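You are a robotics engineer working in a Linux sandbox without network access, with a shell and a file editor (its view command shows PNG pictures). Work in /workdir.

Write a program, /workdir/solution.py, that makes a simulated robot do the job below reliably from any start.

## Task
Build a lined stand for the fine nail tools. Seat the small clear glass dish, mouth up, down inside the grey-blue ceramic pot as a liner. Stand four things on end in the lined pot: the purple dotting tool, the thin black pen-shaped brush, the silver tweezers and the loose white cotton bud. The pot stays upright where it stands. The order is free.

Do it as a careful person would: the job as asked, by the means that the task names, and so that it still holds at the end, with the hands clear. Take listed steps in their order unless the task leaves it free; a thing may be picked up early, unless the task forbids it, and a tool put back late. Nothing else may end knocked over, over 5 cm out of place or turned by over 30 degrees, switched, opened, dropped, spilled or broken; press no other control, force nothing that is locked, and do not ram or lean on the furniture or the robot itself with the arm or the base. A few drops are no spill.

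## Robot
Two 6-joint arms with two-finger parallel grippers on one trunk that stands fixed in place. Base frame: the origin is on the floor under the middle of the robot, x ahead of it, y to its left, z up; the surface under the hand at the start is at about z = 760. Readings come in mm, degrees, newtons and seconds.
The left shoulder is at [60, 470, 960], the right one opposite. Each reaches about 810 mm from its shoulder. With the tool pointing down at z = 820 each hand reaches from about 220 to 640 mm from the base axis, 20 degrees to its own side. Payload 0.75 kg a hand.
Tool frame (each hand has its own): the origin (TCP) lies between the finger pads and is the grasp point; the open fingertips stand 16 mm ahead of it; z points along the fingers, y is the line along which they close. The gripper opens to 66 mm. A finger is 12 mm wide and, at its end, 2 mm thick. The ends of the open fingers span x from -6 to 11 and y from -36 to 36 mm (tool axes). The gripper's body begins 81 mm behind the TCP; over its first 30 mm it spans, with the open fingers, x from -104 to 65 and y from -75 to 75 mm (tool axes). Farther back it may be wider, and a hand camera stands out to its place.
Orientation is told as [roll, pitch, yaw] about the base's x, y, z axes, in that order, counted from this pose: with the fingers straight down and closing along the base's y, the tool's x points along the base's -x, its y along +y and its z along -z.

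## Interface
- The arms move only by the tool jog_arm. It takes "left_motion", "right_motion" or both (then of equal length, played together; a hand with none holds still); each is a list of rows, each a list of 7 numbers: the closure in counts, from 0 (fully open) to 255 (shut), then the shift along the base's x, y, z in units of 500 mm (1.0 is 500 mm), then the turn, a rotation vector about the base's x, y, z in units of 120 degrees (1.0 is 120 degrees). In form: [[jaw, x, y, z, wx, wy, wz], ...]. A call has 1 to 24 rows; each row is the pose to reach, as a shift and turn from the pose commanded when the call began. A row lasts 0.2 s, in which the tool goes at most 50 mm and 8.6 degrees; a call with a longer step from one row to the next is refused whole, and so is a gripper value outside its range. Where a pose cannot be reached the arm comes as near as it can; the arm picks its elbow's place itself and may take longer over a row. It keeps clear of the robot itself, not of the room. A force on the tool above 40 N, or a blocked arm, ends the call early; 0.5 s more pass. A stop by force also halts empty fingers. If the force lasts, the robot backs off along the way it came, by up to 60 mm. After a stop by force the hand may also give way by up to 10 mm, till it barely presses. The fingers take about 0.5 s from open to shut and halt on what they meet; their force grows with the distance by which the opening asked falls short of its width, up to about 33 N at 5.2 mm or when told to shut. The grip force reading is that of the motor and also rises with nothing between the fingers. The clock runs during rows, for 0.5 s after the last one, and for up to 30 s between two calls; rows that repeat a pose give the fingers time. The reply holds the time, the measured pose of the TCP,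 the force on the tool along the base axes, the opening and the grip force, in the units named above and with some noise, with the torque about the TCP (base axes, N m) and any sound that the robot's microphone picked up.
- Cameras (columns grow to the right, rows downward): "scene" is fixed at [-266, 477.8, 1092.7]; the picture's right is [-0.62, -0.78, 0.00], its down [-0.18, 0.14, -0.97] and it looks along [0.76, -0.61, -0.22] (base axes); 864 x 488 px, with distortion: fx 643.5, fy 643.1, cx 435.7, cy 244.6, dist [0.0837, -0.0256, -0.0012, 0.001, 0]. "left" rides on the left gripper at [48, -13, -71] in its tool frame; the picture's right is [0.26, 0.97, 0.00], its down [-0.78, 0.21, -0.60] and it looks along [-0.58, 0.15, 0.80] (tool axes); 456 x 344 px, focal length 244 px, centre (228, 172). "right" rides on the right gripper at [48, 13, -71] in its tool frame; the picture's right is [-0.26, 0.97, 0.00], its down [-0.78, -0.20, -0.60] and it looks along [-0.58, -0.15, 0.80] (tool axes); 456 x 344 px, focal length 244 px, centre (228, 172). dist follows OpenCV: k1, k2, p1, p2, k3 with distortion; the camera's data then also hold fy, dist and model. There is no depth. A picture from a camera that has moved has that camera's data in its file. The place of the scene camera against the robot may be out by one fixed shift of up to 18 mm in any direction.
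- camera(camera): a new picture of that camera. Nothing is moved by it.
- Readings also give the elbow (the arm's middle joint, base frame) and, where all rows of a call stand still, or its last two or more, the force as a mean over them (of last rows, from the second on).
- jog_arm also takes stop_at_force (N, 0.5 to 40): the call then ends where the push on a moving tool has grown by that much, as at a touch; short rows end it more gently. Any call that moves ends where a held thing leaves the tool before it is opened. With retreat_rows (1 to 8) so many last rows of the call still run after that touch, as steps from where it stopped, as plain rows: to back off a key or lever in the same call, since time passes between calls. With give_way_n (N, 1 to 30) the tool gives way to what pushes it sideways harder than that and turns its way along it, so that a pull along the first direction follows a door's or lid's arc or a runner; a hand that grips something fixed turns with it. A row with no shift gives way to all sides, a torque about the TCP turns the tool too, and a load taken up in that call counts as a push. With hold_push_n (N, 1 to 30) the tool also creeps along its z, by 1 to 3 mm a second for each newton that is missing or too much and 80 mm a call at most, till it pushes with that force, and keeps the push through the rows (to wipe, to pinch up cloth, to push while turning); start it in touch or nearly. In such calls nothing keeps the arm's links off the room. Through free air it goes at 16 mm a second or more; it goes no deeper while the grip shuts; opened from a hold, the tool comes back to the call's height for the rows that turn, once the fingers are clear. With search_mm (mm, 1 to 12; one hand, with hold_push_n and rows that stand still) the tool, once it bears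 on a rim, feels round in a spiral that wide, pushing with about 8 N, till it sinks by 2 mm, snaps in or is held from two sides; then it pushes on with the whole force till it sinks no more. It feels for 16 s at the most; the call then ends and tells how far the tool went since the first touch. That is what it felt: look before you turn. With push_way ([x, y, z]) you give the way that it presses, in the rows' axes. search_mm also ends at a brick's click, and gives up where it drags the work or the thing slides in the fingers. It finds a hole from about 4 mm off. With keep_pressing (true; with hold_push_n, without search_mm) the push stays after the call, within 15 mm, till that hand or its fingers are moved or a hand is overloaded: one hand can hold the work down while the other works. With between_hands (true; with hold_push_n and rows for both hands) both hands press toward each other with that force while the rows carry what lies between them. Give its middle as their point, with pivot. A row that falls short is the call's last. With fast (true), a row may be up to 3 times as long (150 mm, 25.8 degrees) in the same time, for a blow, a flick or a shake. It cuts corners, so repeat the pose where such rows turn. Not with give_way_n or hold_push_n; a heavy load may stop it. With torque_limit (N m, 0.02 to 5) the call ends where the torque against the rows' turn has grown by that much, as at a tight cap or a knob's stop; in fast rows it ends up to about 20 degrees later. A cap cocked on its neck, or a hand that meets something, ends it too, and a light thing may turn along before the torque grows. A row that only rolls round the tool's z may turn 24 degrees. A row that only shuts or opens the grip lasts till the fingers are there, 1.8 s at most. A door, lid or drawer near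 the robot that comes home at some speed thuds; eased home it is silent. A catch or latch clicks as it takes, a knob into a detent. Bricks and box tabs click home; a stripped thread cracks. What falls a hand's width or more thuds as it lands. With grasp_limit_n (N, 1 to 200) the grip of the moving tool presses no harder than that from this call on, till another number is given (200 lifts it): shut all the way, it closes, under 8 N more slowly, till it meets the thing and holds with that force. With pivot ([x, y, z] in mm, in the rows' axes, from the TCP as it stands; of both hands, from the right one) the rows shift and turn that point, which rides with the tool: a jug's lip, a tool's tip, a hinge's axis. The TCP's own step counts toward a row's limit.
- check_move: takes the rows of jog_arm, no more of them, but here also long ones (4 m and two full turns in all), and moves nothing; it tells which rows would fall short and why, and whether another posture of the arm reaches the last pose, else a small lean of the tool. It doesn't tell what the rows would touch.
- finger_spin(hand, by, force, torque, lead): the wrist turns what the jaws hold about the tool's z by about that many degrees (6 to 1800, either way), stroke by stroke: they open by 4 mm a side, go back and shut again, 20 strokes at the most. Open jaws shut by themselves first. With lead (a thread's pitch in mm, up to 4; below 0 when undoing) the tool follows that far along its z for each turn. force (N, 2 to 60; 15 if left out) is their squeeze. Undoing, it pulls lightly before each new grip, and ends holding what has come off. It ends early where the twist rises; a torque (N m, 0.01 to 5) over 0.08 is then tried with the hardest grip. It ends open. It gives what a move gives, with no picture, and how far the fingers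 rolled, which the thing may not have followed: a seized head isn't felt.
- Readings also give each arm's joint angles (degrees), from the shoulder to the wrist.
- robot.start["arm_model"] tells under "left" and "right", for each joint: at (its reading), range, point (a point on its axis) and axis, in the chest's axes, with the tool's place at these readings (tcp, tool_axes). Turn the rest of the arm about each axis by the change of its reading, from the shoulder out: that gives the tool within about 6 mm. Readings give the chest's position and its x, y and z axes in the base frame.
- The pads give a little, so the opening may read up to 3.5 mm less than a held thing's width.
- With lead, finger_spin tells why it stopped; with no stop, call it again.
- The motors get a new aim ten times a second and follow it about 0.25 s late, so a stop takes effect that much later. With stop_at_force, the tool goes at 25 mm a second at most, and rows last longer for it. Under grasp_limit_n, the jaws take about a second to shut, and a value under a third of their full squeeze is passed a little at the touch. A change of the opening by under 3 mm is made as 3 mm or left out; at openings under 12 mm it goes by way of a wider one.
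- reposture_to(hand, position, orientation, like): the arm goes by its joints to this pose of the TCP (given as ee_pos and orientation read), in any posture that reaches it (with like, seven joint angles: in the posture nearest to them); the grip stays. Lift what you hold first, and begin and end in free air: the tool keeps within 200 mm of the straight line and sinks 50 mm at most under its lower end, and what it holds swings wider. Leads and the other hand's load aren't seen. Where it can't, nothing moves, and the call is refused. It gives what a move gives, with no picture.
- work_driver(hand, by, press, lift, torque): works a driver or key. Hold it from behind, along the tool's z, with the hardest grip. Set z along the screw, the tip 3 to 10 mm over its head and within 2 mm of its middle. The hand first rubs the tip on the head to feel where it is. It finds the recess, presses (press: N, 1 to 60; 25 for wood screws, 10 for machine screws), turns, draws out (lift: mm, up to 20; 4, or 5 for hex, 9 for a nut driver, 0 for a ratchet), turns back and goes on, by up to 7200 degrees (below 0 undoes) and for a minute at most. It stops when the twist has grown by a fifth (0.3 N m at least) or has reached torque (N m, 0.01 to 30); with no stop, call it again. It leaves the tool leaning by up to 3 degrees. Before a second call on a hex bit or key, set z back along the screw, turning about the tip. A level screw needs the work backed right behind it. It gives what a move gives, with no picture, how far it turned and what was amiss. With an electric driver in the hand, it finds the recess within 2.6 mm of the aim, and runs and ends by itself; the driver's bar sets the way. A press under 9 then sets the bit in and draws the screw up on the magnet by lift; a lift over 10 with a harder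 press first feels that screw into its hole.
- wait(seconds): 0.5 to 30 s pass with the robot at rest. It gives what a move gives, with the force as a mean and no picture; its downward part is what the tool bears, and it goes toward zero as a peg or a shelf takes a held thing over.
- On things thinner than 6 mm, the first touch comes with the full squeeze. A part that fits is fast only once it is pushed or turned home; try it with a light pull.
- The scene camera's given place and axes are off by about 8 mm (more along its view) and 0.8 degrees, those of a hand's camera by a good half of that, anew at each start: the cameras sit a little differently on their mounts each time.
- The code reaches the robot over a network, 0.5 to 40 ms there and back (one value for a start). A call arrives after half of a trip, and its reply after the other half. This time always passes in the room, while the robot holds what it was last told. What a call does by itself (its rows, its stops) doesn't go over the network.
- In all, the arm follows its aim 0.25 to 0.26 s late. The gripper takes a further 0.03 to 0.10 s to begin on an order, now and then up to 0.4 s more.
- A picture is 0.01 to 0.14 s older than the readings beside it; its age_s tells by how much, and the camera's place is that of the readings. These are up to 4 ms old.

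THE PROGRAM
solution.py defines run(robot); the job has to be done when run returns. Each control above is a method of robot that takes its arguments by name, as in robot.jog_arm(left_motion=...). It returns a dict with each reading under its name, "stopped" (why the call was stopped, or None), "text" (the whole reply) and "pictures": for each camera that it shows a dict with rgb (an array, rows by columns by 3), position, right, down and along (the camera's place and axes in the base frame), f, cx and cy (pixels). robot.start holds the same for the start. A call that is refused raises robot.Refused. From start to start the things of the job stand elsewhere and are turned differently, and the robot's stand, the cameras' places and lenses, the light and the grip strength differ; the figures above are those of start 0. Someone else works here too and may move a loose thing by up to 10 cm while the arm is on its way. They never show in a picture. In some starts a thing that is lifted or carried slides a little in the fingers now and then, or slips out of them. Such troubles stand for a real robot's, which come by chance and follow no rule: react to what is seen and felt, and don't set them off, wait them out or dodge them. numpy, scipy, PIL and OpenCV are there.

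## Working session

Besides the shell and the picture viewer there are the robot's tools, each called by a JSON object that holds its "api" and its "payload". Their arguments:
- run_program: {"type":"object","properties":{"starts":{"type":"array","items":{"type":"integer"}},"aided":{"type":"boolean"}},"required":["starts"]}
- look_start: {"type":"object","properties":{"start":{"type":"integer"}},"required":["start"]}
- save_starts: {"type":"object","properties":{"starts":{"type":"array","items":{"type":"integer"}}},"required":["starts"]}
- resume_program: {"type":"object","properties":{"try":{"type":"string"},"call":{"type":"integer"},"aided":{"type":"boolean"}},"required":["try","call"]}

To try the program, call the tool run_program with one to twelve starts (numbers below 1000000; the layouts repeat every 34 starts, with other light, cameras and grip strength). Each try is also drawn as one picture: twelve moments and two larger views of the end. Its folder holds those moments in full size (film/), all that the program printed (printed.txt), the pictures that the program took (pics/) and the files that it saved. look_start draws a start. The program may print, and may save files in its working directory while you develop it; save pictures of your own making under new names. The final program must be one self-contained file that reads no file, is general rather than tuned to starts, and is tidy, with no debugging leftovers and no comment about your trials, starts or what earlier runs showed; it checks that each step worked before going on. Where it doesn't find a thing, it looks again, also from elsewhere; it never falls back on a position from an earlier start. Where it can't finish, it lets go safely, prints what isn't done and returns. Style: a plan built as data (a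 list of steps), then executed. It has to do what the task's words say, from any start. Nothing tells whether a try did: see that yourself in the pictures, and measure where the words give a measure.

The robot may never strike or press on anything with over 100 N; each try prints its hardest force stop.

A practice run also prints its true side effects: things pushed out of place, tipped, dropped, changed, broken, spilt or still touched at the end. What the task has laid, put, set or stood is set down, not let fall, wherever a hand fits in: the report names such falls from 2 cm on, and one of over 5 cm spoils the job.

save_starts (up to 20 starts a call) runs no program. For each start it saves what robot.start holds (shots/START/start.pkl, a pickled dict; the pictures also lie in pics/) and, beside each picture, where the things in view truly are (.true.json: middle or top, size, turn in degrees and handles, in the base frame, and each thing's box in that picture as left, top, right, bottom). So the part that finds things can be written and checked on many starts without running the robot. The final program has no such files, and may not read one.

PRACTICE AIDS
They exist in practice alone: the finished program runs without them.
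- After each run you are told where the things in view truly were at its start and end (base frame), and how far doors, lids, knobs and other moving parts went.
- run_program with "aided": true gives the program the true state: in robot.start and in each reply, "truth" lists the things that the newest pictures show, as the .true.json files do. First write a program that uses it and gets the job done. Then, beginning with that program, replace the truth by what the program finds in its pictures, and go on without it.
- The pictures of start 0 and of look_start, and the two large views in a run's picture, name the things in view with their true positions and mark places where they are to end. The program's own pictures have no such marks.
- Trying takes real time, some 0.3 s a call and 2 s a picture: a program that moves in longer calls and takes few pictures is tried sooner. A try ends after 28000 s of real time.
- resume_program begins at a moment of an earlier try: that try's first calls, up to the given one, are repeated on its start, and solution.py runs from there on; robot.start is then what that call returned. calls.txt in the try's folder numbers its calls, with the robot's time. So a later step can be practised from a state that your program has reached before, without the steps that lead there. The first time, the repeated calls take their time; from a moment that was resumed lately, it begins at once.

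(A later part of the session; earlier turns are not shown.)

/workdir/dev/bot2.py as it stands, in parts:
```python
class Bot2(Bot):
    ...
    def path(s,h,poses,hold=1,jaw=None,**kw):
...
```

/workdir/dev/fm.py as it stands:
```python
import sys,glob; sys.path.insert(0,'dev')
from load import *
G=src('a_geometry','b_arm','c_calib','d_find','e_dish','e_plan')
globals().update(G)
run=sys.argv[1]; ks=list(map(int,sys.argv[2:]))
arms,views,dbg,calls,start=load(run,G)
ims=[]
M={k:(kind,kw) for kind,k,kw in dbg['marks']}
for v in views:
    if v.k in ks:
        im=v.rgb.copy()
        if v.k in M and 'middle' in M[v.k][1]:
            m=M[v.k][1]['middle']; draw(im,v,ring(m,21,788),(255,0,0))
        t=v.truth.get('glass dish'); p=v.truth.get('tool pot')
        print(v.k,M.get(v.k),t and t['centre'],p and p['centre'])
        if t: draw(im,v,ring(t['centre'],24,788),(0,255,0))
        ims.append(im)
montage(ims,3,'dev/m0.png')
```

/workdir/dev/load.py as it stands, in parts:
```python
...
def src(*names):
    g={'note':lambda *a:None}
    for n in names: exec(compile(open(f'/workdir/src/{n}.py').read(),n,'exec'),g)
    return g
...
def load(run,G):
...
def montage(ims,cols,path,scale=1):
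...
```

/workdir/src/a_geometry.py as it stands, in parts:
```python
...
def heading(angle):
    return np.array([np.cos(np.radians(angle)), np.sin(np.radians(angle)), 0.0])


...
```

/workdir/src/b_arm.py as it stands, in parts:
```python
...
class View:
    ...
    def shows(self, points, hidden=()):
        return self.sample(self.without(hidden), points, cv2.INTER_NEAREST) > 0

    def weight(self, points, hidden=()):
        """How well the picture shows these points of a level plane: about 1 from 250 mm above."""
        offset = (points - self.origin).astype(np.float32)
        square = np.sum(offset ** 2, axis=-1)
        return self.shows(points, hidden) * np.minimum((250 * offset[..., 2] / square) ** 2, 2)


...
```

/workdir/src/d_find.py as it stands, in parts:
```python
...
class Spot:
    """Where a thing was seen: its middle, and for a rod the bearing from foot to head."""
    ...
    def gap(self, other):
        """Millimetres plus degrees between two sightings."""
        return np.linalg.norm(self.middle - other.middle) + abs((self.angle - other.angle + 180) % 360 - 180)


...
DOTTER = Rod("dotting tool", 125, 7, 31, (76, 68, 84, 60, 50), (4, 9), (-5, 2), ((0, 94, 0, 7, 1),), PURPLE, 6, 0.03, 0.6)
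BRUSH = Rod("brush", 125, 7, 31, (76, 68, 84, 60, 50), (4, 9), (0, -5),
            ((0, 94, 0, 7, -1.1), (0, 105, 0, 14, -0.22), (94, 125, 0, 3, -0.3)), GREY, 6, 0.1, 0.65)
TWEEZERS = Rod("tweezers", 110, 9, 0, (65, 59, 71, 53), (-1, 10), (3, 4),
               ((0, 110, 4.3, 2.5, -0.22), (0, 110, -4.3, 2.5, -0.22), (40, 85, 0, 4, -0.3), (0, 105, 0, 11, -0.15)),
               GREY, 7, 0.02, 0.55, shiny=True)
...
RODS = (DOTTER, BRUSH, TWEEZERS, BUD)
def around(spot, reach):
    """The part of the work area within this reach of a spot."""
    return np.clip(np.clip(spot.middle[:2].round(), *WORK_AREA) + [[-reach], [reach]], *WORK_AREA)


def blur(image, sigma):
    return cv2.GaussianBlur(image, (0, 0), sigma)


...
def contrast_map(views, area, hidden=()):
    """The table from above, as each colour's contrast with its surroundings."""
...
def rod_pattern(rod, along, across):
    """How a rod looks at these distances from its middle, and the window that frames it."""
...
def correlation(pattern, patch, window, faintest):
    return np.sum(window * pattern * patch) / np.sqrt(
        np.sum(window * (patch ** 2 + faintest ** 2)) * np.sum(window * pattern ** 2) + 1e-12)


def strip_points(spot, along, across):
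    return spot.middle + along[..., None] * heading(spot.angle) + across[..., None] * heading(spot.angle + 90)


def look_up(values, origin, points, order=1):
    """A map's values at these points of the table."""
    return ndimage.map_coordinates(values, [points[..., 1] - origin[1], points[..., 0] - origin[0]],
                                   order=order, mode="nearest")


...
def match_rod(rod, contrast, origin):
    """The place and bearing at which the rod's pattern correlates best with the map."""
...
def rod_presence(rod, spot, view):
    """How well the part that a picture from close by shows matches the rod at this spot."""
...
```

{"api": "run_program", "payload": {"starts": [22,23,25,27,28,30,32,9], "aided": true}}

```text
start 22: the program ran to its end; ended at 432 s after 261 calls; force stops 0; side effects: none; picture: runs/014_start22/film.png
truly, at the start (base frame, mm): glass dish middle [446.0, -42.0, 774.0], turned -18.0 degrees; tool pot middle [493.0, 105.0, 795.0], turned 87.0 degrees; dotting tool middle [433.0, 107.0, 764.0], turned -90.0 degrees; clean-up brush middle [390.0, 117.0, 764.0], turned -90.0 degrees; decal tweezers middle [359.0, -127.0, 765.0], turned -132.0 degrees; cotton bud middle [390.0, -40.0, 762.0], turned 0.0 degrees; tweezers arm middle [367.0, -126.0, 764.0], turned to -0.0 degrees (shut 0.0, open 4.0); polish brush cap middle [605.0, -205.0, 798.0], turned -115.0 degrees; polish brush cap middle [615.0, -265.0, 798.0], turned -101.0 degrees; blue stamping polish middle [605.0, -205.0, 783.0], turned -115.0 degrees; silver stamping polish middle [605.0, -115.0, 785.0], turned -80.0 degrees; polish brush cap middle [620.0, -330.0, 798.0], turned -59.0 degrees; white stamping polish middle [615.0,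 -265.0, 783.0], turned -101.0 degrees; polish brush cap middle [675.0, -210.0, 798.0], turned -87.0 degrees; gel polish bottle middle [620.0, -330.0, 783.0], turned -59.0 degrees; polish brush cap middle [685.0, -270.0, 798.0], turned -73.0 degrees
truly, at the end (base frame, mm): glass dish middle [490.0, 102.0, 780.0], turned 45.0 degrees; tool pot middle [493.0, 105.0, 795.0], turned 87.0 degrees; dotting tool middle [498.0, 102.0, 834.0], turned 3.0 degrees; clean-up brush middle [512.0, 91.0, 832.0], turned -14.0 degrees; decal tweezers middle [507.0, 111.0, 819.0], turned -164.0 degrees; cotton bud middle [510.0, 103.0, 808.0], turned -59.0 degrees; polish brush cap middle [620.0, -330.0, 798.0], turned -59.0 degrees; polish brush cap middle [615.0, -265.0, 798.0], turned -101.0 degrees; practice nail on the yellow stand middle [605.0, 365.0, 777.0], turned -68.0 degrees; practice nail on the pink stand middle [600.0, 305.0, 777.0], turned -86.0 degrees; gel polish bottle middle [620.0, -330.0, 783.0], turned -59.0 degrees; tweezers arm middle [512.0, 107.0, 824.0], turned to -0.0 degrees (shut 0.0, open 4.0); polish brush cap middle [605.0, -205.0, 798.0], turned -115.0 degrees; white stamping polish middle [615.0, -265.0, 783.0], turned -101.0 degrees
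truly, parts that move: tweezers arm turns from 0 (shut) to 4 (open) degrees: -0 at the start, -0 to 4.2 on the way, -0 at the end; jelly stamper head slides from 0 (shut) to 4 (open) mm: -0 at the start, -0 to -0 on the way, -0 at the end; sticky roll turns from 0 (shut) to 360 (open) degrees: -0 at the start, -0 to -0 on the way, -0 at the end; dispenser lid turns from 0 (shut) to 125 (open) degrees: 0 at the start, 0 to 0 on the way, 0 at the end
Done: the lined pot holds all four things.

start 23: the program ran to its end; ended at 425 s after 257 calls; force stops 0; side effects: none; picture: runs/014_start23/film.png
truly, at the start (base frame, mm): glass dish middle [464.0, -49.0, 774.0], turned 106.0 degrees; tool pot middle [503.0, 53.0, 795.0], turned 103.0 degrees; dotting tool middle [433.0, 107.0, 764.0], turned -90.0 degrees; clean-up brush middle [390.0, 117.0, 764.0], turned -90.0 degrees; decal tweezers middle [534.0, -236.0, 765.0], turned -63.0 degrees; cotton bud middle [390.0, -40.0, 762.0], turned 0.0 degrees; tweezers arm middle [536.0, -228.0, 764.0], turned to -0.0 degrees (shut 0.0, open 4.0); practice nail on the grey stand middle [583.0, 165.0, 778.0], turned -78.0 degrees; polish brush cap middle [605.0, -205.0, 798.0], turned -115.0 degrees; practice nail on the white stand middle [590.0, 220.0, 778.0], turned -95.0 degrees; silver stamping polish middle [605.0, -115.0, 785.0], turned -80.0 degrees; polish brush cap middle [615.0, -265.0, 798.0], turned -101.0 degrees; blue stamping polish middle [605.0, -205.0, 783.0], turned -115.0 degrees; white stamping polish middle [615.0, -265.0, 783.0], turned -101.0 degrees; polish brush cap middle [620.0, -330.0, 798.0], turned -59.0 degrees; practice nail on the pink stand middle [600.0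, 305.0, 777.0], turned -86.0 degrees
truly, at the end (base frame, mm): tool pot middle [504.0, 53.0, 795.0], turned 105.0 degrees; dotting tool middle [519.0, 51.0, 833.0], turned 1.0 degrees; clean-up brush middle [527.0, 51.0, 832.0], turned 6.0 degrees; polish brush cap middle [620.0, -330.0, 798.0], turned -59.0 degrees; polish brush cap middle [615.0, -265.0, 798.0], turned -101.0 degrees; practice nail on the yellow stand middle [605.0, 365.0, 777.0], turned -68.0 degrees; gel polish bottle middle [620.0, -330.0, 783.0], turned -59.0 degrees; practice nail on the pink stand middle [600.0, 305.0, 777.0], turned -86.0 degrees; polish brush cap middle [605.0, -205.0, 798.0], turned -115.0 degrees; white stamping polish middle [615.0, -265.0, 783.0], turned -101.0 degrees; practice nail on the white stand middle [590.0, 220.0, 778.0], turned -95.0 degrees
truly, parts that move: tweezers arm turns from 0 (shut) to 4 (open) degrees: -0 at the start, -0 to 4.2 on the way, -0 at the end; jelly stamper head slides from 0 (shut) to 4 (open) mm: -0 at the start, -0 to -0 on the way, -0 at the end; sticky roll turns from 0 (shut) to 360 (open) degrees: -0 at the start, -0 to -0 on the way, -0 at the end
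Done: the lined pot holds all four things.

start 25: the program ran to its end; ended at 443 s after 265 calls; force stops 0; side effects: none; picture: runs/014_start25/film.png
truly, at the start (base frame, mm): glass dish middle [381.0, -3.0, 774.0], turned -44.0 degrees; tool pot middle [462.0, 109.0, 795.0], turned 110.0 degrees; dotting tool middle [383.0, 157.0, 764.0], turned -90.0 degrees; clean-up brush middle [340.0, 167.0, 764.0], turned -90.0 degrees; decal tweezers middle [367.0, -167.0, 765.0], turned -80.0 degrees; cotton bud middle [340.0, 10.0, 762.0], turned 0.0 degrees; tweezers arm middle [371.0, -159.0, 764.0], turned to -0.0 degrees (shut 0.0, open 4.0); practice nail on the grey stand middle [533.0, 215.0, 778.0], turned -78.0 degrees; practice nail on the white stand middle [540.0, 270.0, 778.0], turned -95.0 degrees; polish brush cap middle [555.0, -155.0, 798.0], turned -115.0 degrees; silver stamping polish middle [555.0, -65.0, 785.0], turned -80.0 degrees; polish brush cap middle [565.0, -215.0, 798.0], turned -101.0 degrees; practice nail on the pink stand middle [550.0, 355.0, 777.0], turned -86.0 degrees; practice nail on the black stand middle [600.0, 275.0, 778.0], turned -104.0 degrees; blue stamping polish middle [555.0, -155.0, 783.0], turned -115.0 degrees; polish brush cap middle [641.0, 85.0, 770.0], turned 32.0 degrees
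truly, at the end (base frame, mm): tool pot middle [462.0, 109.0, 795.0], turned 110.0 degrees; dotting tool middle [473.0, 105.0, 832.0], turned -35.0 degrees; clean-up brush middle [479.0, 96.0, 828.0], turned 21.0 degrees; decal tweezers middle [478.0, 114.0, 821.0], turned -152.0 degrees; practice nail on the pink stand middle [550.0, 355.0, 777.0], turned -86.0 degrees; practice nail on the yellow stand middle [555.0, 415.0, 777.0], turned -68.0 degrees; practice nail on the white stand middle [540.0, 270.0, 778.0], turned -95.0 degrees; polish brush cap middle [565.0, -215.0, 798.0], turned -101.0 degrees; gel polish bottle middle [570.0, -280.0, 783.0], turned -59.0 degrees; practice nail on the grey stand middle [533.0, 215.0, 778.0], turned -78.0 degrees; tweezers arm middle [483.0, 110.0, 826.0], turned to -0.0 degrees (shut 0.0, open 4.0); practice nail on the green stand middle [610.0, 355.0, 777.0], turned -77.0 degrees; practice nail on the purple stand middle [622.0, 418.0, 777.0], turned -98.0 degrees; white stamping polish middle [565.0, -215.0, 783.0], turned -101.0 degrees; practice nail on the black stand middle [600.0, 275.0, 778.0], turned -104.0 degrees; polish brush cap middle [555.0, -155.0, 798.0], turned -115.0 degrees
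truly, parts that move: tweezers arm turns from 0 (shut) to 4 (open) degrees: -0 at the start, -0 to 4.2 on the way, -0 at the end; jelly stamper head slides from 0 (shut) to 4 (open) mm: -0 at the start, -0 to -0 on the way, -0 at the end; dispenser lid turns from 0 (shut) to 125 (open) degrees: 0 at the start, 0 to 0 on the way, 0 at the end
Done: the lined pot holds all four things.

start 27: the program ran to its end; ended at 473 s after 286 calls; force stops 0; side effects: none; picture: runs/014_start27/film.png
truly, at the start (base frame, mm): glass dish middle [462.0, -174.0, 774.0], turned 130.0 degrees; tool pot middle [514.0, 60.0, 795.0], turned -78.0 degrees; dotting tool middle [433.0, 107.0, 764.0], turned -90.0 degrees; clean-up brush middle [390.0, 117.0, 764.0], turned -90.0 degrees; decal tweezers middle [338.0, -142.0, 765.0], turned 146.0 degrees; cotton bud middle [390.0, -40.0, 762.0], turned 0.0 degrees; tweezers arm middle [340.0, -149.0, 764.0], turned to -0.0 degrees (shut 0.0, open 4.0); polish brush cap middle [605.0, -205.0, 798.0], turned -115.0 degrees; practice nail on the grey stand middle [583.0, 165.0, 778.0], turned -78.0 degrees; practice nail on the white stand middle [590.0, 220.0, 778.0], turned -95.0 degrees; silver stamping polish middle [605.0, -115.0, 785.0], turned -80.0 degrees; polish brush cap middle [615.0, -265.0, 798.0], turned -101.0 degrees; blue stamping polish middle [605.0, -205.0, 783.0], turned -115.0 degrees; white stamping polish middle [615.0, -265.0, 783.0], turned -101.0 degrees; polish brush cap middle [620.0, -330.0, 798.0], turned -59.0 degrees; practice nail on the pink stand middle [600.0, 305.0, 777.0], turned -86.0 degrees
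truly, at the end (base frame, mm): tool pot middle [514.0, 60.0, 795.0], turned -78.0 degrees; dotting tool middle [530.0, 60.0, 833.0], turned 29.0 degrees; clean-up brush middle [537.0, 51.0, 834.0], turned 50.0 degrees; decal tweezers middle [536.0, 59.0, 825.0], turned 11.0 degrees; polish brush cap middle [620.0, -330.0, 798.0], turned -59.0 degrees; polish brush cap middle [615.0, -265.0, 798.0], turned -101.0 degrees; practice nail on the yellow stand middle [605.0, 365.0, 777.0], turned -68.0 degrees; gel polish bottle middle [620.0, -330.0, 783.0], turned -59.0 degrees; practice nail on the pink stand middle [600.0, 305.0, 777.0], turned -86.0 degrees; polish brush cap middle [605.0, -205.0, 798.0], turned -115.0 degrees; white stamping polish middle [615.0, -265.0, 783.0], turned -101.0 degrees; practice nail on the white stand middle [590.0, 220.0, 778.0], turned -95.0 degrees; blue stamping polish middle [605.0, -205.0, 783.0], turned -115.0 degrees
truly, parts that move: tweezers arm turns from 0 (shut) to 4 (open) degrees: -0 at the start, -0 to 4.2 on the way, -0 at the end; jelly stamper head slides from 0 (shut) to 4 (open) mm: -0 at the start, -0 to -0 on the way, -0 at the end; sticky roll turns from 0 (shut) to 360 (open) degrees: -0 at the start, -0 to -0 on the way, -0 at the end
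Done: the lined pot holds all four things.

start 28: the program ran to its end; ended at 448 s after 263 calls; force stops 0; side effects: none; picture: runs/014_start28/film.png
truly, at the start (base frame, mm): glass dish middle [344.0, -88.0, 774.0], turned 120.0 degrees; tool pot middle [467.0, 112.0, 795.0], turned 80.0 degrees; dotting tool middle [383.0, 157.0, 764.0], turned -90.0 degrees; clean-up brush middle [340.0, 167.0, 764.0], turned -90.0 degrees; decal tweezers middle [484.0, -111.0, 765.0], turned 77.0 degrees; cotton bud middle [340.0, 10.0, 762.0], turned 0.0 degrees; tweezers arm middle [477.0, -116.0, 764.0], turned to -0.0 degrees (shut 0.0, open 4.0); polish brush cap middle [555.0, -155.0, 798.0], turned -115.0 degrees; polish brush cap middle [565.0, -215.0, 798.0], turned -101.0 degrees; silver stamping polish middle [555.0, -65.0, 785.0], turned -80.0 degrees; blue stamping polish middle [555.0, -155.0, 783.0], turned -115.0 degrees; white stamping polish middle [565.0, -215.0, 783.0], turned -101.0 degrees; polish brush cap middle [625.0, -160.0, 798.0], turned -87.0 degrees; polish brush cap middle [570.0, -280.0, 798.0], turned -59.0 degrees; polish brush cap middle [635.0, -220.0, 798.0], turned -73.0 degrees; black stamping polish middle [625.0, -160.0, 783.0], turned -87.0 degrees
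truly, at the end (base frame, mm): tool pot middle [467.0, 112.0, 795.0], turned 80.0 degrees; dotting tool middle [475.0, 115.0, 833.0], turned -19.0 degrees; clean-up brush middle [483.0, 110.0, 832.0], turned 14.0 degrees; decal tweezers middle [480.0, 122.0, 820.0], turned -138.0 degrees; cotton bud middle [484.0, 112.0, 807.0], turned -62.0 degrees; polish brush cap middle [570.0, -280.0, 798.0], turned -59.0 degrees; polish brush cap middle [565.0, -215.0, 798.0], turned -101.0 degrees; gel polish bottle middle [570.0, -280.0, 783.0], turned -59.0 degrees; tweezers arm middle [486.0, 121.0, 826.0], turned to -0.0 degrees (shut 0.0, open 4.0); white stamping polish middle [565.0, -215.0, 783.0], turned -101.0 degrees; polish brush cap middle [555.0, -155.0, 798.0], turned -115.0 degrees; polish brush cap middle [635.0, -220.0, 798.0], turned -73.0 degrees; blue stamping polish middle [555.0, -155.0, 783.0], turned -115.0 degrees
truly, parts that move: tweezers arm turns from 0 (shut) to 4 (open) degrees: -0 at the start, -0 to 4.2 on the way, -0 at the end; jelly stamper head slides from 0 (shut) to 4 (open) mm: -0 at the start, -0 to -0 on the way, -0 at the end; sticky roll turns from 0 (shut) to 360 (open) degrees: -0 at the start, -0 to -0 on the way, -0 at the end
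Done: the lined pot holds all four things.

start 30: the program ran to its end; ended at 526 s after 308 calls; force stops 0; side effects: none; picture: runs/014_start30/film.png
truly, at the start (base frame, mm): glass dish middle [477.0, 42.0, 774.0], turned -18.0 degrees; tool pot middle [498.0, 139.0, 795.0], turned -110.0 degrees; dotting tool middle [433.0, 207.0, 764.0], turned -90.0 degrees; clean-up brush middle [390.0, 218.0, 764.0], turned -90.0 degrees; decal tweezers middle [379.0, -132.0, 765.0], turned -98.0 degrees; cotton bud middle [390.0, 60.0, 762.0], turned 0.0 degrees; tweezers arm middle [384.0, -126.0, 764.0], turned to -0.0 degrees (shut 0.0, open 4.0); polish brush cap middle [605.0, -105.0, 798.0], turned -115.0 degrees; polish brush cap middle [615.0, -165.0, 798.0], turned -101.0 degrees; blue stamping polish middle [605.0, -105.0, 783.0], turned -115.0 degrees; silver stamping polish middle [605.0, -15.0, 785.0], turned -80.0 degrees; white stamping polish middle [615.0, -165.0, 783.0], turned -101.0 degrees; polish brush cap middle [620.0, -230.0, 798.0], turned -59.0 degrees; polish brush cap middle [675.0, -110.0, 798.0], turned -87.0 degrees; gel polish bottle middle [620.0, -230.0, 783.0], turned -59.0 degrees; polish brush cap middle [685.0, -170.0, 798.0], turned -73.0 degrees
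truly, at the end (base frame, mm): tool pot middle [498.0, 140.0, 795.0], turned -110.0 degrees; dotting tool middle [515.0, 143.0, 832.0], turned 5.0 degrees; clean-up brush middle [520.0, 132.0, 831.0], turned 26.0 degrees; decal tweezers middle [521.0, 144.0, 822.0], turned 6.0 degrees; cotton bud middle [517.0, 138.0, 808.0], turned -33.0 degrees; tweezers arm middle [513.0, 143.0, 818.0], turned to -0.0 degrees (shut 0.0, open 4.0); polish brush cap middle [620.0, -230.0, 798.0], turned -59.0 degrees; gel polish bottle middle [620.0, -230.0, 783.0], turned -59.0 degrees
truly, parts that move: tweezers arm turns from 0 (shut) to 4 (open) degrees: -0 at the start, -0 to 4.2 on the way, -0 at the end; sticky roll turns from 0 (shut) to 360 (open) degrees: -0 at the start, -0 to -0 on the way, -0 at the end; jelly stamper head slides from 0 (shut) to 4 (open) mm: -0 at the start, -0 to -0 on the way, -0 at the end
Done: the lined pot holds all four things.

start 32: the program ran to its end; ended at 419 s after 256 calls; force stops 0; side effects: none; picture: runs/014_start32/film.png
truly, at the start (base frame, mm): glass dish middle [439.0, -91.0, 774.0], turned -66.0 degrees; tool pot middle [514.0, 26.0, 795.0], turned 8.0 degrees; dotting tool middle [433.0, 107.0, 764.0], turned -90.0 degrees; clean-up brush middle [390.0, 117.0, 764.0], turned -90.0 degrees; decal tweezers middle [322.0, -125.0, 765.0], turned 77.0 degrees; cotton bud middle [390.0, -40.0, 762.0], turned 0.0 degrees; tweezers arm middle [316.0, -130.0, 764.0], turned to -0.0 degrees (shut 0.0, open 4.0); polish brush cap middle [605.0, -205.0, 798.0], turned -115.0 degrees; polish brush cap middle [615.0, -265.0, 798.0], turned -101.0 degrees; blue stamping polish middle [605.0,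 -205.0, 783.0], turned -115.0 degrees; silver stamping polish middle [605.0, -115.0, 785.0], turned -80.0 degrees; polish brush cap middle [620.0, -330.0, 798.0], turned -59.0 degrees; white stamping polish middle [615.0, -265.0, 783.0], turned -101.0 degrees; polish brush cap middle [675.0, -210.0, 798.0], turned -87.0 degrees; gel polish bottle middle [620.0, -330.0, 783.0], turned -59.0 degrees; polish brush cap middle [685.0, -270.0, 798.0], turned -73.0 degrees
truly, at the end (base frame, mm): tool pot middle [514.0, 25.0, 795.0], turned 9.0 degrees; dotting tool middle [523.0, 31.0, 835.0], turned -46.0 degrees; clean-up brush middle [536.0, 19.0, 829.0], turned -71.0 degrees; decal tweezers middle [534.0, 30.0, 823.0], turned -22.0 degrees; cotton bud middle [532.0, 19.0, 808.0], turned -6.0 degrees; polish brush cap middle [620.0, -330.0, 798.0], turned -59.0 degrees; polish brush cap middle [615.0, -265.0, 798.0], turned -101.0 degrees; practice nail on the yellow stand middle [605.0, 365.0, 777.0], turned -68.0 degrees; gel polish bottle middle [620.0, -330.0, 783.0], turned -59.0 degrees; practice nail on the pink stand middle [600.0, 305.0, 777.0], turned -86.0 degrees; polish brush cap middle [605.0, -205.0, 798.0], turned -115.0 degrees; white stamping polish middle [615.0, -265.0, 783.0], turned -101.0 degrees; practice nail on the white stand middle [590.0, 220.0, 778.0], turned -95.0 degrees
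truly, parts that move: tweezers arm turns from 0 (shut) to 4 (open) degrees: -0 at the start, -0 to 4.2 on the way, -0 at the end; jelly stamper head slides from 0 (shut) to 4 (open) mm: -0 at the start, -0 to -0 on the way, -0 at the end; sticky roll turns from 0 (shut) to 360 (open) degrees: -0 at the start, -0 to -0 on the way, -0 at the end; dispenser lid turns from 0 (shut) to 125 (open) degrees: 0 at the start, 0 to 0 on the way, 0 at the end
Done: the lined pot holds all four things.

start 9: the program ran to its end; ended at 2604 s after 1557 calls; force stops 0; side effects: none; picture: runs/014_start9/film.png
truly, at the start (base frame, mm): glass dish middle [462.0, 57.0, 774.0], turned 129.0 degrees; tool pot middle [447.0, 147.0, 795.0], turned 133.0 degrees; dotting tool middle [383.0, 157.0, 764.0], turned -90.0 degrees; clean-up brush middle [340.0, 167.0, 764.0], turned -90.0 degrees; decal tweezers middle [339.0, -150.0, 765.0], turned 123.0 degrees; cotton bud middle [340.0, 10.0, 762.0], turned 0.0 degrees; tweezers arm middle [338.0, -158.0, 764.0], turned to -0.0 degrees (shut 0.0, open 4.0); practice nail on the grey stand middle [533.0, 215.0, 778.0], turned -78.0 degrees; practice nail on the white stand middle [540.0, 270.0, 778.0], turned -95.0 degrees; polish brush cap middle [555.0, -155.0, 798.0], turned -115.0 degrees; practice nail on the pink stand middle [550.0, 355.0, 777.0], turned -86.0 degrees; practice nail on the black stand middle [600.0, 275.0, 778.0], turned -104.0 degrees; silver stamping polish middle [555.0, -65.0, 785.0], turned -80.0 degrees; polish brush cap middle [565.0, -215.0, 798.0], turned -101.0 degrees; blue stamping polish middle [555.0, -155.0, 783.0], turned -115.0 degrees; practice nail on the yellow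 stand middle [555.0, 415.0, 777.0], turned -68.0 degrees
truly, at the end (base frame, mm): glass dish middle [443.0, 147.0, 780.0], turned 137.0 degrees; tool pot middle [448.0, 146.0, 795.0], turned 132.0 degrees; dotting tool middle [468.0, 150.0, 826.0], turned -58.0 degrees; clean-up brush middle [468.0, 141.0, 832.0], turned 1.0 degrees; decal tweezers middle [339.0, -150.0, 765.0], turned 123.0 degrees; cotton bud middle [463.0, 144.0, 808.0], turned -67.0 degrees; polish brush cap middle [570.0, -280.0, 798.0], turned -59.0 degrees; tweezers arm middle [338.0, -158.0, 764.0], turned to -0.0 degrees (shut 0.0, open 4.0); polish brush cap middle [565.0, -215.0, 798.0], turned -101.0 degrees; gel polish bottle middle [570.0, -280.0, 783.0], turned -59.0 degrees; white stamping polish middle [565.0, -215.0, 783.0], turned -101.0 degrees; polish brush cap middle [555.0, -155.0, 798.0], turned -115.0 degrees
truly, parts that move: tweezers arm turns from 0 (shut) to 4 (open) degrees: -0 at the start, -0 to -0 on the way, -0 at the end; jelly stamper head slides from 0 (shut) to 4 (open) mm: -0 at the start, -0 to -0 on the way, -0 at the end; sticky roll turns from 0 (shut) to 360 (open) degrees: -0 at the start, -0 to -0 on the way, -0 at the end
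The cotton bud is hard to see in the pot, but it is nowhere on the table.
Trouble: the tweezers could not be made out
Trouble: the tweezers could not be made out
Trouble: the tweezers could not be made out
Trouble: the tweezers could not be made out
Trouble: the tweezers could not be made out
Not done: stand the tweezers in the pot
```

```bash
cd /workdir && python3 dev/sm.py runs/014_start{22,23,25,27,28,30,32}; grep -n "tweez" -A3 runs/014_start9/log.txt | head -40 | cut -c1-160
```

```text
014_start22 sv .57,.49,.94,.87,.79,.74 
  #62 gla L8 s0.43/1 d0.5,-0.7,F3 g4.0 p0/0.38 pi-3,1,0,-1/0.31 in0.7,-0.9@-27 li0.56,0.70,0° 
  #104 cot L0 s0.82/2 d0.0,1.3,F3 g1.8 p0/0.34 h0/0°/29 in0.3,0.5@787 st8 
  #141 twe R5 s0.75/2 d0.1,0.3,F4 g0.0 p1/0.37 h5/-3°/36 in1.8,0.6@780 st12 
  #180 bru L0 s0.88/1 d0.8,1.3,F6 g7.0 p1/0.30 h4/2°/68 in1.2,0.5@780 st20 
  #220 dot L4 s0.94/0 d1.7,1.7,F4 g6.6 p1/0.33 h3/2°/72 in3.0,0.8@780 st17
  END pot0 gl4,780/0 co17,808/159 de15,819/56 cl24,832/156 do6,834/162
014_start23 sv .54,.46,.94,.87,.84,.69 
  #62 gla L12 s0.42/1 d1.4,-3.4,F3 g4.7 p1/0.32 pi-3,1,1,-1/0.27 in1.6,-1.0@-26 li0.49,0.55,0° 
  #103 cot L0 s0.86/0 d0.8,0.9,F5 g0.8 p0/0.34 h2/0°/20 in1.0,-0.1@789 st7 
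  #139 twe R4 s0.72/1 d0.6,0.4,F6 g1.2 p1/0.39 h5/-2°/46 in0.1,1.9@780 st7 
  #177 bru L0 s0.82/0 d0.9,0.6,F4 g7.0 p1/0.31 h4/0°/40 in1.3,2.4@780 st18 
  #217 dot L0 s0.94/0 d0.4,0.6,F6 g7.0 p1/0.34 h4/0°/58 in0.8,-0.0@780 st12
  END pot1 gl5,780/0 co18,808/158 de21,825/68 cl23,832/157 do15,833/159
014_start25 sv .54,.46,.95,.86,.79,.79 
  #62 gla L0 s0.52/0 d1.3,1.4,F5 g3.9 p0/0.37 pi0,-1,0,2/0.42 in1.1,-2.6@-26 li0.55,0.67,0° 
  #105 cot L0 s0.79/0 d1.7,-0.0,F6 g1.4 p1/0.34 h0/0°/31 in0.3,0.7@787 st10 
  #142 twe R0 s0.78/3 d1.7,0.5,F5 g0.0 p1/0.36 h7/-2°/44 in1.5,2.1@780 st14 
  #182 bru L1 s0.81/0 d2.8,0.2,F4 g7.0 p0/0.31 h3/0°/74 in0.4,1.8@780 st17 
  #222 dot L0 s0.94/0 d0.9,-0.6,F11 g7.0 p0/0.35 h2/0°/71 in2.4,2.4@780 st21
  END pot0 gl5,780/0 co17,808/159 de17,821/59 cl21,828/148 do12,832/156
014_start27 sv .50,.51,.95,.87,.85,.78 
  #62 gla R0 relay s0.51/0 d0.2,0.7,F4 g3.6 put 
  #84 gla L0 s0.45/2 d1.1,0.3,F6 g3.6 p1/0.35 pi0,-3,1,0/0.40 in1.9,0.3@-28 li0.47,0.57,0° 
  #128 cot L0 s0.81/1 d0.8,0.9,F4 g1.7 p1/0.35 h2/2°/48 in0.9,0.1@786 st7 
  #165 twe R4 s0.76/2 d2.1,0.6,F4 g1.1 p1/0.34 h2/3°/36 in1.3,1.7@786 st19 
  #206 bru L0 s0.81/1 d0.6,0.8,F6 g7.0 p1/0.28 h2/-2°/50 in1.7,0.1@780 st32 
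  #246 dot L0 s0.94/1 d0.4,0.8,F4 g7.0 p1/0.33 h4/2°/61 in1.5,1.0@780 st25
  END pot0 gl5,780/0 co20,809/165 de22,825/69 cl25,834/162 do16,833/159
014_start28 sv .57,.52,.94,.85,.79,.63 
  #62 gla L4 s0.65/0 d0.7,0.0,F4 g3.7 p1/0.38 pi0,1,0,-3/0.40 in1.9,-2.1@-26 li0.56,0.64,0° 
  #105 cot L0 s0.80/1 d1.5,0.2,F3 g1.8 p1/0.34 h1/2°/34 in0.5,0.4@787 st10 
  #143 twe R6 s0.62/6 d0.3,0.6,F5 g0.2 p1/0.38 h4/3°/42 in1.6,2.7@780 st8 
  #182 bru L0 s0.82/2 d2.6,1.0,F4 g6.8 p0/0.26 h3/0°/63 in0.3,0.2@780 st21 
  #221 dot L0 s0.94/1 d2.1,0.9,F7 g6.8 p1/0.33 h4/0°/65 in0.7,0.7@780 st15
  END pot0 gl4,780/0 co17,807/158 de16,820/59 cl16,832/154 do9,833/161
014_start30 sv .54,.47,.95,.88,.80,.77 
  #62 gla L0 s- SEARCH 
  #105 gla L0 s0.48/1 d1.5,0.6,F4 g3.6 p0/0.34 pi0,0,0,1/0.42 in0.9,-2.0@-26 li0.54,0.69,0° 
  #147 cot L0 s0.77/0 d1.5,1.3,F6 g1.4 p1/0.35 h1/-2°/35 in1.5,0.9@787 st13 
  #184 twe R2 s0.80/1 d3.2,1.2,F6 g1.0 p0/0.29 h2/2°/36 in1.6,-0.7@783 st10 
  #225 bru L0 s0.82/0 d1.3,1.9,F5 g6.9 p1/0.32 h5/0°/62 in0.2,1.2@780 st27 
  #267 dot L0 s0.94/1 d0.3,1.5,F7 g6.9 p1/0.32 h4/0°/73 in0.7,-0.1@780 st13
  END pot1 gl4,780/0 co19,808/161 de23,822/90 cl23,831/155 do17,832/157
014_start32 sv .49,.50,.95,.87,.85,.84 
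  #62 gla R0 s0.58/1 d0.8,-0.2,F4 g4.0 p1/0.31 pi0,-1,0,0/0.36 in2.2,-1.5@-18 li0.46,0.63,0° 
  #101 cot L0 s0.80/1 d0.5,-0.1,F5 g1.7 p1/0.33 h0/0°/53 in0.3,-0.1@786 st8 
  #139 twe R3 s0.81/2 d1.1,1.4,F7 g0.3 p1/0.30 h3/3°/48 in0.7,1.1@780 st14 
  #177 bru L0 s0.83/1 d0.9,-0.0,F4 g6.9 p1/0.28 h3/2°/47 in1.8,-3.1@780 st32 
  #216 dot L0 s0.94/0 d1.7,0.1,F8 g6.9 p1/0.32 h3/0°/55 in0.5,1.9@780 st21
  END pot1 gl4,780/0 co19,808/160 de21,823/71 cl23,829/150 do11,835/169
4:#62 survey [('pot', 0.55), ('glass dish', 0.53), ('dotting tool', 0.95), ('brush', 0.85), ('tweezers', 0.8), ('cotton bud', 0.8)]
5-#62 plan glass dish left 0.00 True [-15.8, 9.1, 19.0] [0.0, -0.14, -0.99] 16.00
6-#67 seen 0.56 0.44
7-#74 down [0.46, -0.23, 0.02] [-12.7, 13.3, 2.8]
--
25:#182 plan tweezers left 6.31 True [10.0, 0.0, 2.6] [0.47, 0.0, -0.88] 23
26-#188 seen None None
27-#188 SEARCH
28-#226 pot [447.3, 152.5, 795.0] 0.51
29:#226 plan tweezers left 6.12 True [10.0, 0.0, 2.6] [0.47, 0.0, -0.88] 23
30-#232 seen None None
31-#232 SEARCH
32-#270 pot [447.1, 152.4, 795.0] 0.52
33:#270 plan tweezers left 5.92 True [10.0, 0.0, 2.6] [0.47, 0.0, -0.88] 23
34-#276 seen None None
35-#276 SEARCH
36-#314 pot [447.1, 152.6, 795.0] 0.50
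37:#314 plan tweezers left 6.35 True [10.0, 0.0, 2.6] [0.47, 0.0, -0.88] 23
38-#320 seen None None
39-#320 SEARCH
40-#358 pot [447.3, 152.7, 795.0] 0.52
41:#358 plan tweezers left 6.26 True [10.0, 0.0, 2.6] [0.47, 0.0, -0.88] 23
42-#364 seen None None
43-#364 SEARCH
44-#403 pot [447.1, 152.3, 795.0] 0.52
45:#403 plan tweezers left 6.08 True [10.0, 0.0, 2.6] [0.47, 0.0, -0.88] 23
46-#409 seen None None
47:Trouble: the tweezers could not be made out
48-#411 SEARCH
49-#449 pot [447.1, 152.4, 795.0] 0.49
50:#449 plan tweezers left 6.54 True [10.0, 0.0, 2.6] [0.47, 0.0, -0.88] 23
51-#455 seen None None
52-#455 SEARCH
53-#493 pot [447.2, 152.5, 795.0] 0.51
54:#493 plan tweezers left 6.14 True [10.0, 0.0, 2.6] [0.47, 0.0, -0.88] 23
55-#499 seen None None
56-#499 SEARCH
57-#537 pot [447.3, 152.4, 795.0] 0.52
58:#537 plan tweezers left 6.04 True [10.0, 0.0, 2.6] [0.47, 0.0, -0.88] 23
59-#543 seen None None
```

```bash
cd /workdir && sed -n 1,26p runs/014_start9/log.txt | cut -c1-140; python3 dev/fm.py runs/014_start9 187 231 275 319 363 408 | cut -c1-150
```

```text
#62 pairs 106
#62 pot [446.7, 152.8, 795.0] 0.55
#62 glass dish [462.9, 63.1, 774.0] 0.53
#62 survey [('pot', 0.55), ('glass dish', 0.53), ('dotting tool', 0.95), ('brush', 0.85), ('tweezers', 0.8), ('cotton bud', 0.8)]
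#62 plan glass dish left 0.00 True [-15.8, 9.1, 19.0] [0.0, -0.14, -0.99] 16.00
#67 seen 0.56 0.44
#74 down [0.46, -0.23, 0.02] [-12.7, 13.3, 2.8]
#75 gripped 3.80 32.10 [1.7, -1.2, 0.2] [-1.3, 1.5, 5.4]
#82 pot [0.6, -0.47, 0.0] 0.34
#84 pinch [0, -2, 1, 5] 0.42 0.29
#92 in [0.1, -1.2, 0.5] -23.12 3.80
#104 lean 23569 0.74 0.60
#104 liner [0.94, -0.7, 0.0] 0.57 [-4.0, 0.0, -29.0] 0.74 0.00
#104 plan cotton bud left 0.00 True [-19.0, 0.0, 1.1] [0.21, 0.0, -0.98] 18
#108 seen 0.75 0.52
#116 down [-0.9, 1.5, 0.5] [0.0, 1.8, 6.7]
#117 gripped 2.20 32.20 [-1.2, 1.4, 0.6] [-0.8, -1.4, 5.3]
#126 pot [0.72, 0.26, 0.0] 0.35
#130 held -60 [0.88, -0.0, 0.69] -1.50 29.49 2.20
#135 in [0.6, -0.5, 1.2] 785.89 2.20
#140 stands 4.39
#142 SEARCH
#182 pot [447.1, 152.5, 795.0] 0.50
The cotton bud is hard to see in the pot, but it is nowhere on the table.
#182 plan tweezers left 6.31 True [10.0, 0.0, 2.6] [0.47, 0.0, -0.88] 23
#188 seen None None
187 ('close', {'thing': 'tweezers', 'middle': array([ 341.60850778, -147.02677498,  764.5       ]), 'angle': np.float64(125.1485430541917)}) [443.0, 1
231 ('close', {'thing': 'tweezers', 'middle': array([ 341.0962801 , -146.48425763,  764.5       ]), 'angle': np.float64(125.28491657622165)}) [443.0, 
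275 ('close', {'thing': 'tweezers', 'middle': array([ 341.22585024, -146.7768206 ,  764.5       ]), 'angle': np.float64(125.48965939092304)}) [443.0, 
319 ('close', {'thing': 'tweezers', 'middle': array([ 342.03986136, -147.78858611,  764.5       ]), 'angle': np.float64(125.14941594739217)}) [443.0, 
363 ('close', {'thing': 'tweezers', 'middle': array([ 340.94396888, -146.44906914,  764.5       ]), 'angle': np.float64(125.1419290982722)}) [443.0, 1
408 ('close', {'thing': 'tweezers', 'middle': array([ 341.30816064, -146.62902747,  764.5       ]), 'angle': np.float64(125.34651923573543)}) [443.0, 
```

View /workdir/dev/m0.png

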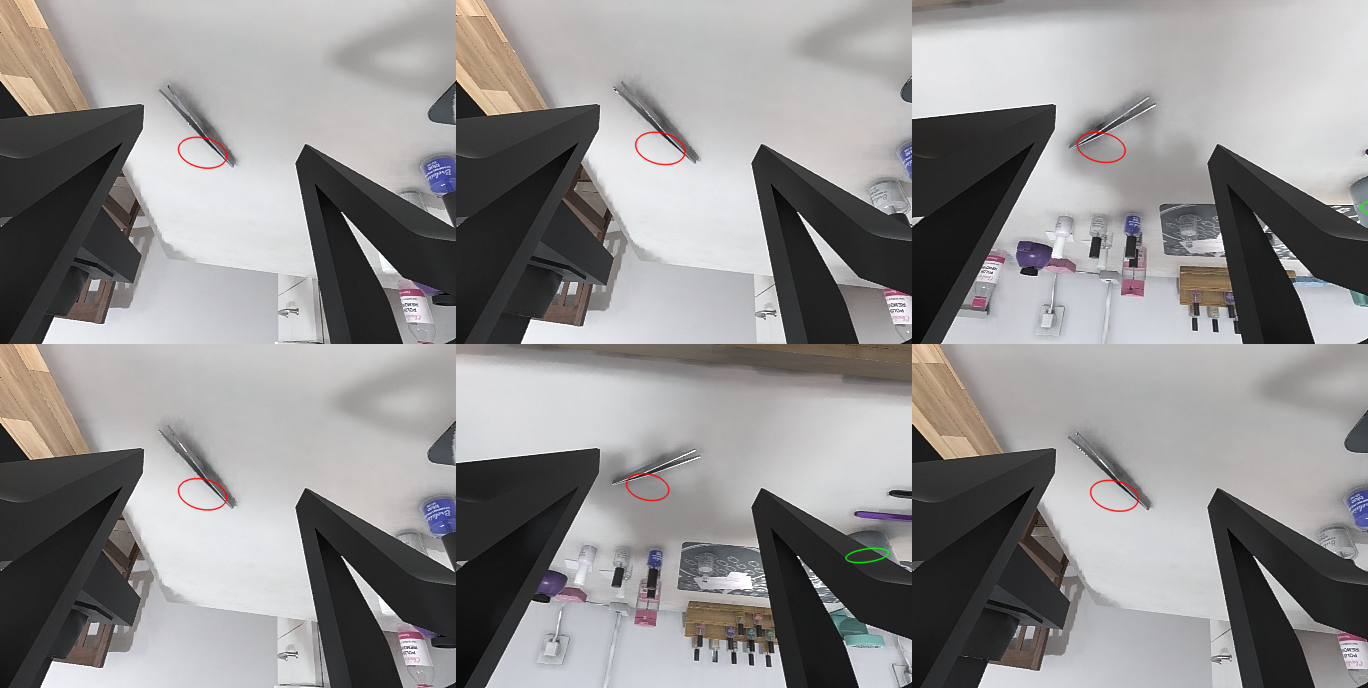

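```bash
cd /workdir && cat > dev/fr.py <<'EOF'
import sys,glob; sys.path.insert(0,'dev')
from load import *
G=src('a_geometry','b_arm','c_calib','d_find','e_dish','e_plan')
globals().update(G)
run=sys.argv[1]; ks=list(map(int,sys.argv[2:]))
arms,views,dbg,calls,start=load(run,G)
ims=[]
M={k:(kind,kw) for kind,k,kw in dbg['marks']}
for v in views:
    if v.k in ks:
        kw=M[v.k][1]; rod=[r for r in RODS if r.name==kw['thing']][0]; b=Spot(kw['middle'],kw['angle'],1)
        o=[]
        for reach in (150,75):
            area=around(b,reach); c=contrast_map([v],area)
            s=match_rod(rod,c,area[0]); o.append(f'{s.score:.2f} gap {s.gap(b):.0f} {np.round(s.middle-b.middle)}')
            if reach==150:
                im=np.clip(128+c*250,0,255).astype(np.uint8); ims.append(cv2.resize(im,None,fx=1.6,fy=1.6))
                o.append(str([round(match_rod(r,c,area[0]).score,2) for r in (BRUSH,DOTTER)]))
        print(v.k,np.round(v.origin-b.middle),*o,round(rod_presence(rod,b,v),2),v.weight(b.middle[None,None]))
montage(ims,3,'dev/m0.png')
EOF
python3 dev/fr.py runs/014_start9 187 275 363
```

```text
187 [ 25. 168. 154.] 0.47 gap 11 [-5. -4.  0.] [0.39, 0.08] 0.47 gap 11 [-5. -4.  0.] 0.24 [[0.53707004]]
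275 [-164.   60.  156.] 0.42 gap 181 [1. 2. 0.] [0.29, 0.09] 0.42 gap 181 [1. 2. 0.] 0.23 [[0.50484794]]
363 [-194.   35.  175.] 0.42 gap 182 [3. 1. 0.] [0.32, 0.08] 0.42 gap 182 [3. 1. 0.] 0.25 [[0.39747706]]
```

View /workdir/dev/m0.png

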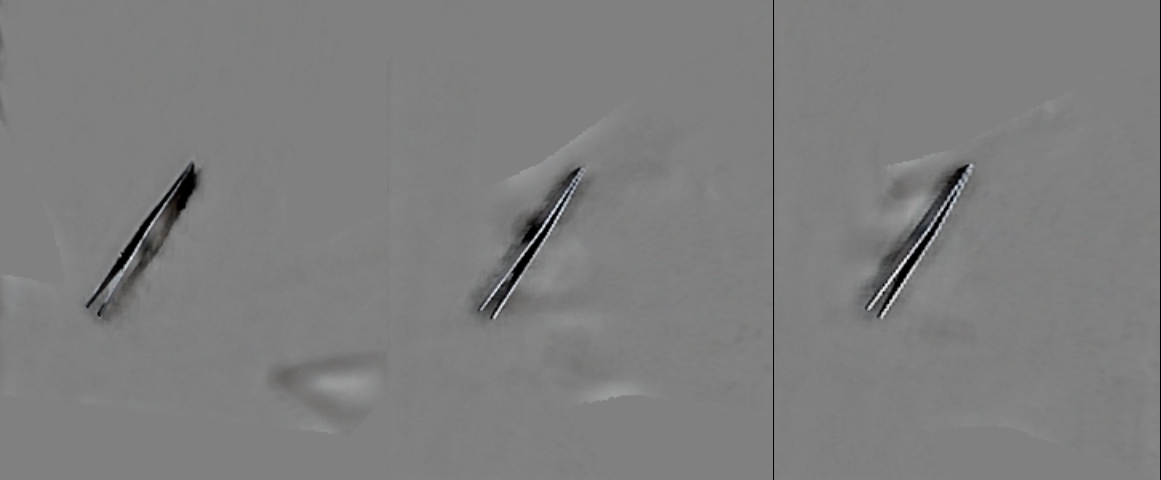

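```bash
cd /workdir && cat > dev/pr.py <<'EOF'
import sys,glob; sys.path.insert(0,'dev')
from load import *
G=src('a_geometry','b_arm','c_calib','d_find','e_dish','e_plan')
globals().update(G)
def presence2(rod, spot, view):
    along, across = np.meshgrid(np.arange(-80, 81, dtype=np.float32), np.arange(-20, 21, dtype=np.float32))
    pattern, window = rod_pattern(rod, along, across)
    area = around(spot, 90)
    image = contrast_map([view], area) @ np.float32(rod.tint)
    if rod.shiny:
        image = -blur(np.abs(image-blur(image,3)),1.5)
    image -= blur(image, rod.detail)
    scores = []
    for aside in np.arange(-4, 4.1, 0.5):
        points = strip_points(spot, along, across + aside)
        scores.append(correlation(pattern, look_up(image, area[0], points), window * view.shows(points), rod.faintest))
    return max(scores)
rng=np.random.default_rng(0)
R={}
for run in sys.argv[1:]:
    arms,views,dbg,calls,start=load(run,G)
    M={k:(kind,kw) for kind,k,kw in dbg['marks']}
    n=0
    for v in views:
        if v.k in M and M[v.k][0] in('close','hover') and M[v.k][1]['thing']!='glass dish':
            kind,kw=M[v.k]; b=Spot(kw['middle'],kw['angle'],1); rod=[r for r in RODS if r.name==kw['thing']][0]
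            if rod is TWEEZERS:
                n+=1
                if n>5: continue
            neg=Spot(b.middle+rng.uniform(22,50)*heading(b.angle+rng.choice([-90,90])+rng.uniform(-30,30)),b.angle,1)
            R.setdefault((rod.name,kind),[]).append((rod_presence(rod,b,v),presence2(rod,b,v),rod_presence(rod,neg,v),presence2(rod,neg,v)))
for k,r in R.items():
    r=np.array(r); print(k,len(r))
    for j,n in enumerate(('old','new')):
        if j==0 or k[0]=='tweezers': print('  ',n,'pos',np.round(np.sort(r[:,j])[:8],2),'neg',np.round(np.sort(r[:,2+j])[-5:],2))
EOF
python3 dev/pr.py runs/014* runs/013* runs/012* runs/009* 
```

```text
('cotton bud', 'close') 30
   old pos [0.01 0.54 0.69 0.72 0.72 0.73 0.73 0.74] neg [0.04 0.04 0.04 0.05 0.05]
('cotton bud', 'hover') 29
   old pos [0.02 0.49 0.66 0.71 0.72 0.73 0.73 0.74] neg [0.06 0.06 0.06 0.08 0.12]
('tweezers', 'close') 40
   old pos [0.23 0.24 0.25 0.25 0.27 0.43 0.51 0.52] neg [0.13 0.14 0.14 0.17 0.53]
   new pos [0.2  0.4  0.47 0.51 0.53 0.55 0.55 0.57] neg [0.08 0.09 0.09 0.13 0.32]
('tweezers', 'hover') 27
   old pos [0.48 0.52 0.56 0.62 0.62 0.65 0.66 0.67] neg [0.25 0.27 0.29 0.3  0.31]
   new pos [0.35 0.39 0.48 0.52 0.53 0.57 0.59 0.64] neg [0.14 0.15 0.15 0.17 0.19]
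('brush', 'close') 28
   old pos [0.77 0.77 0.78 0.78 0.79 0.8  0.8  0.8 ] neg [0.22 0.35 0.38 0.41 0.54]
('brush', 'hover') 28
   old pos [0.71 0.71 0.71 0.72 0.72 0.72 0.72 0.73] neg [0.33 0.47 0.47 0.55 0.57]
('dotting tool', 'close') 29
   old pos [0.93 0.93 0.93 0.93 0.93 0.93 0.93 0.93] neg [0.08 0.09 0.1  0.1  0.16]
('dotting tool', 'hover') 29
   old pos [0.9  0.9  0.91 0.91 0.91 0.91 0.91 0.91] neg [0.05 0.09 0.12 0.13 0.22]
```

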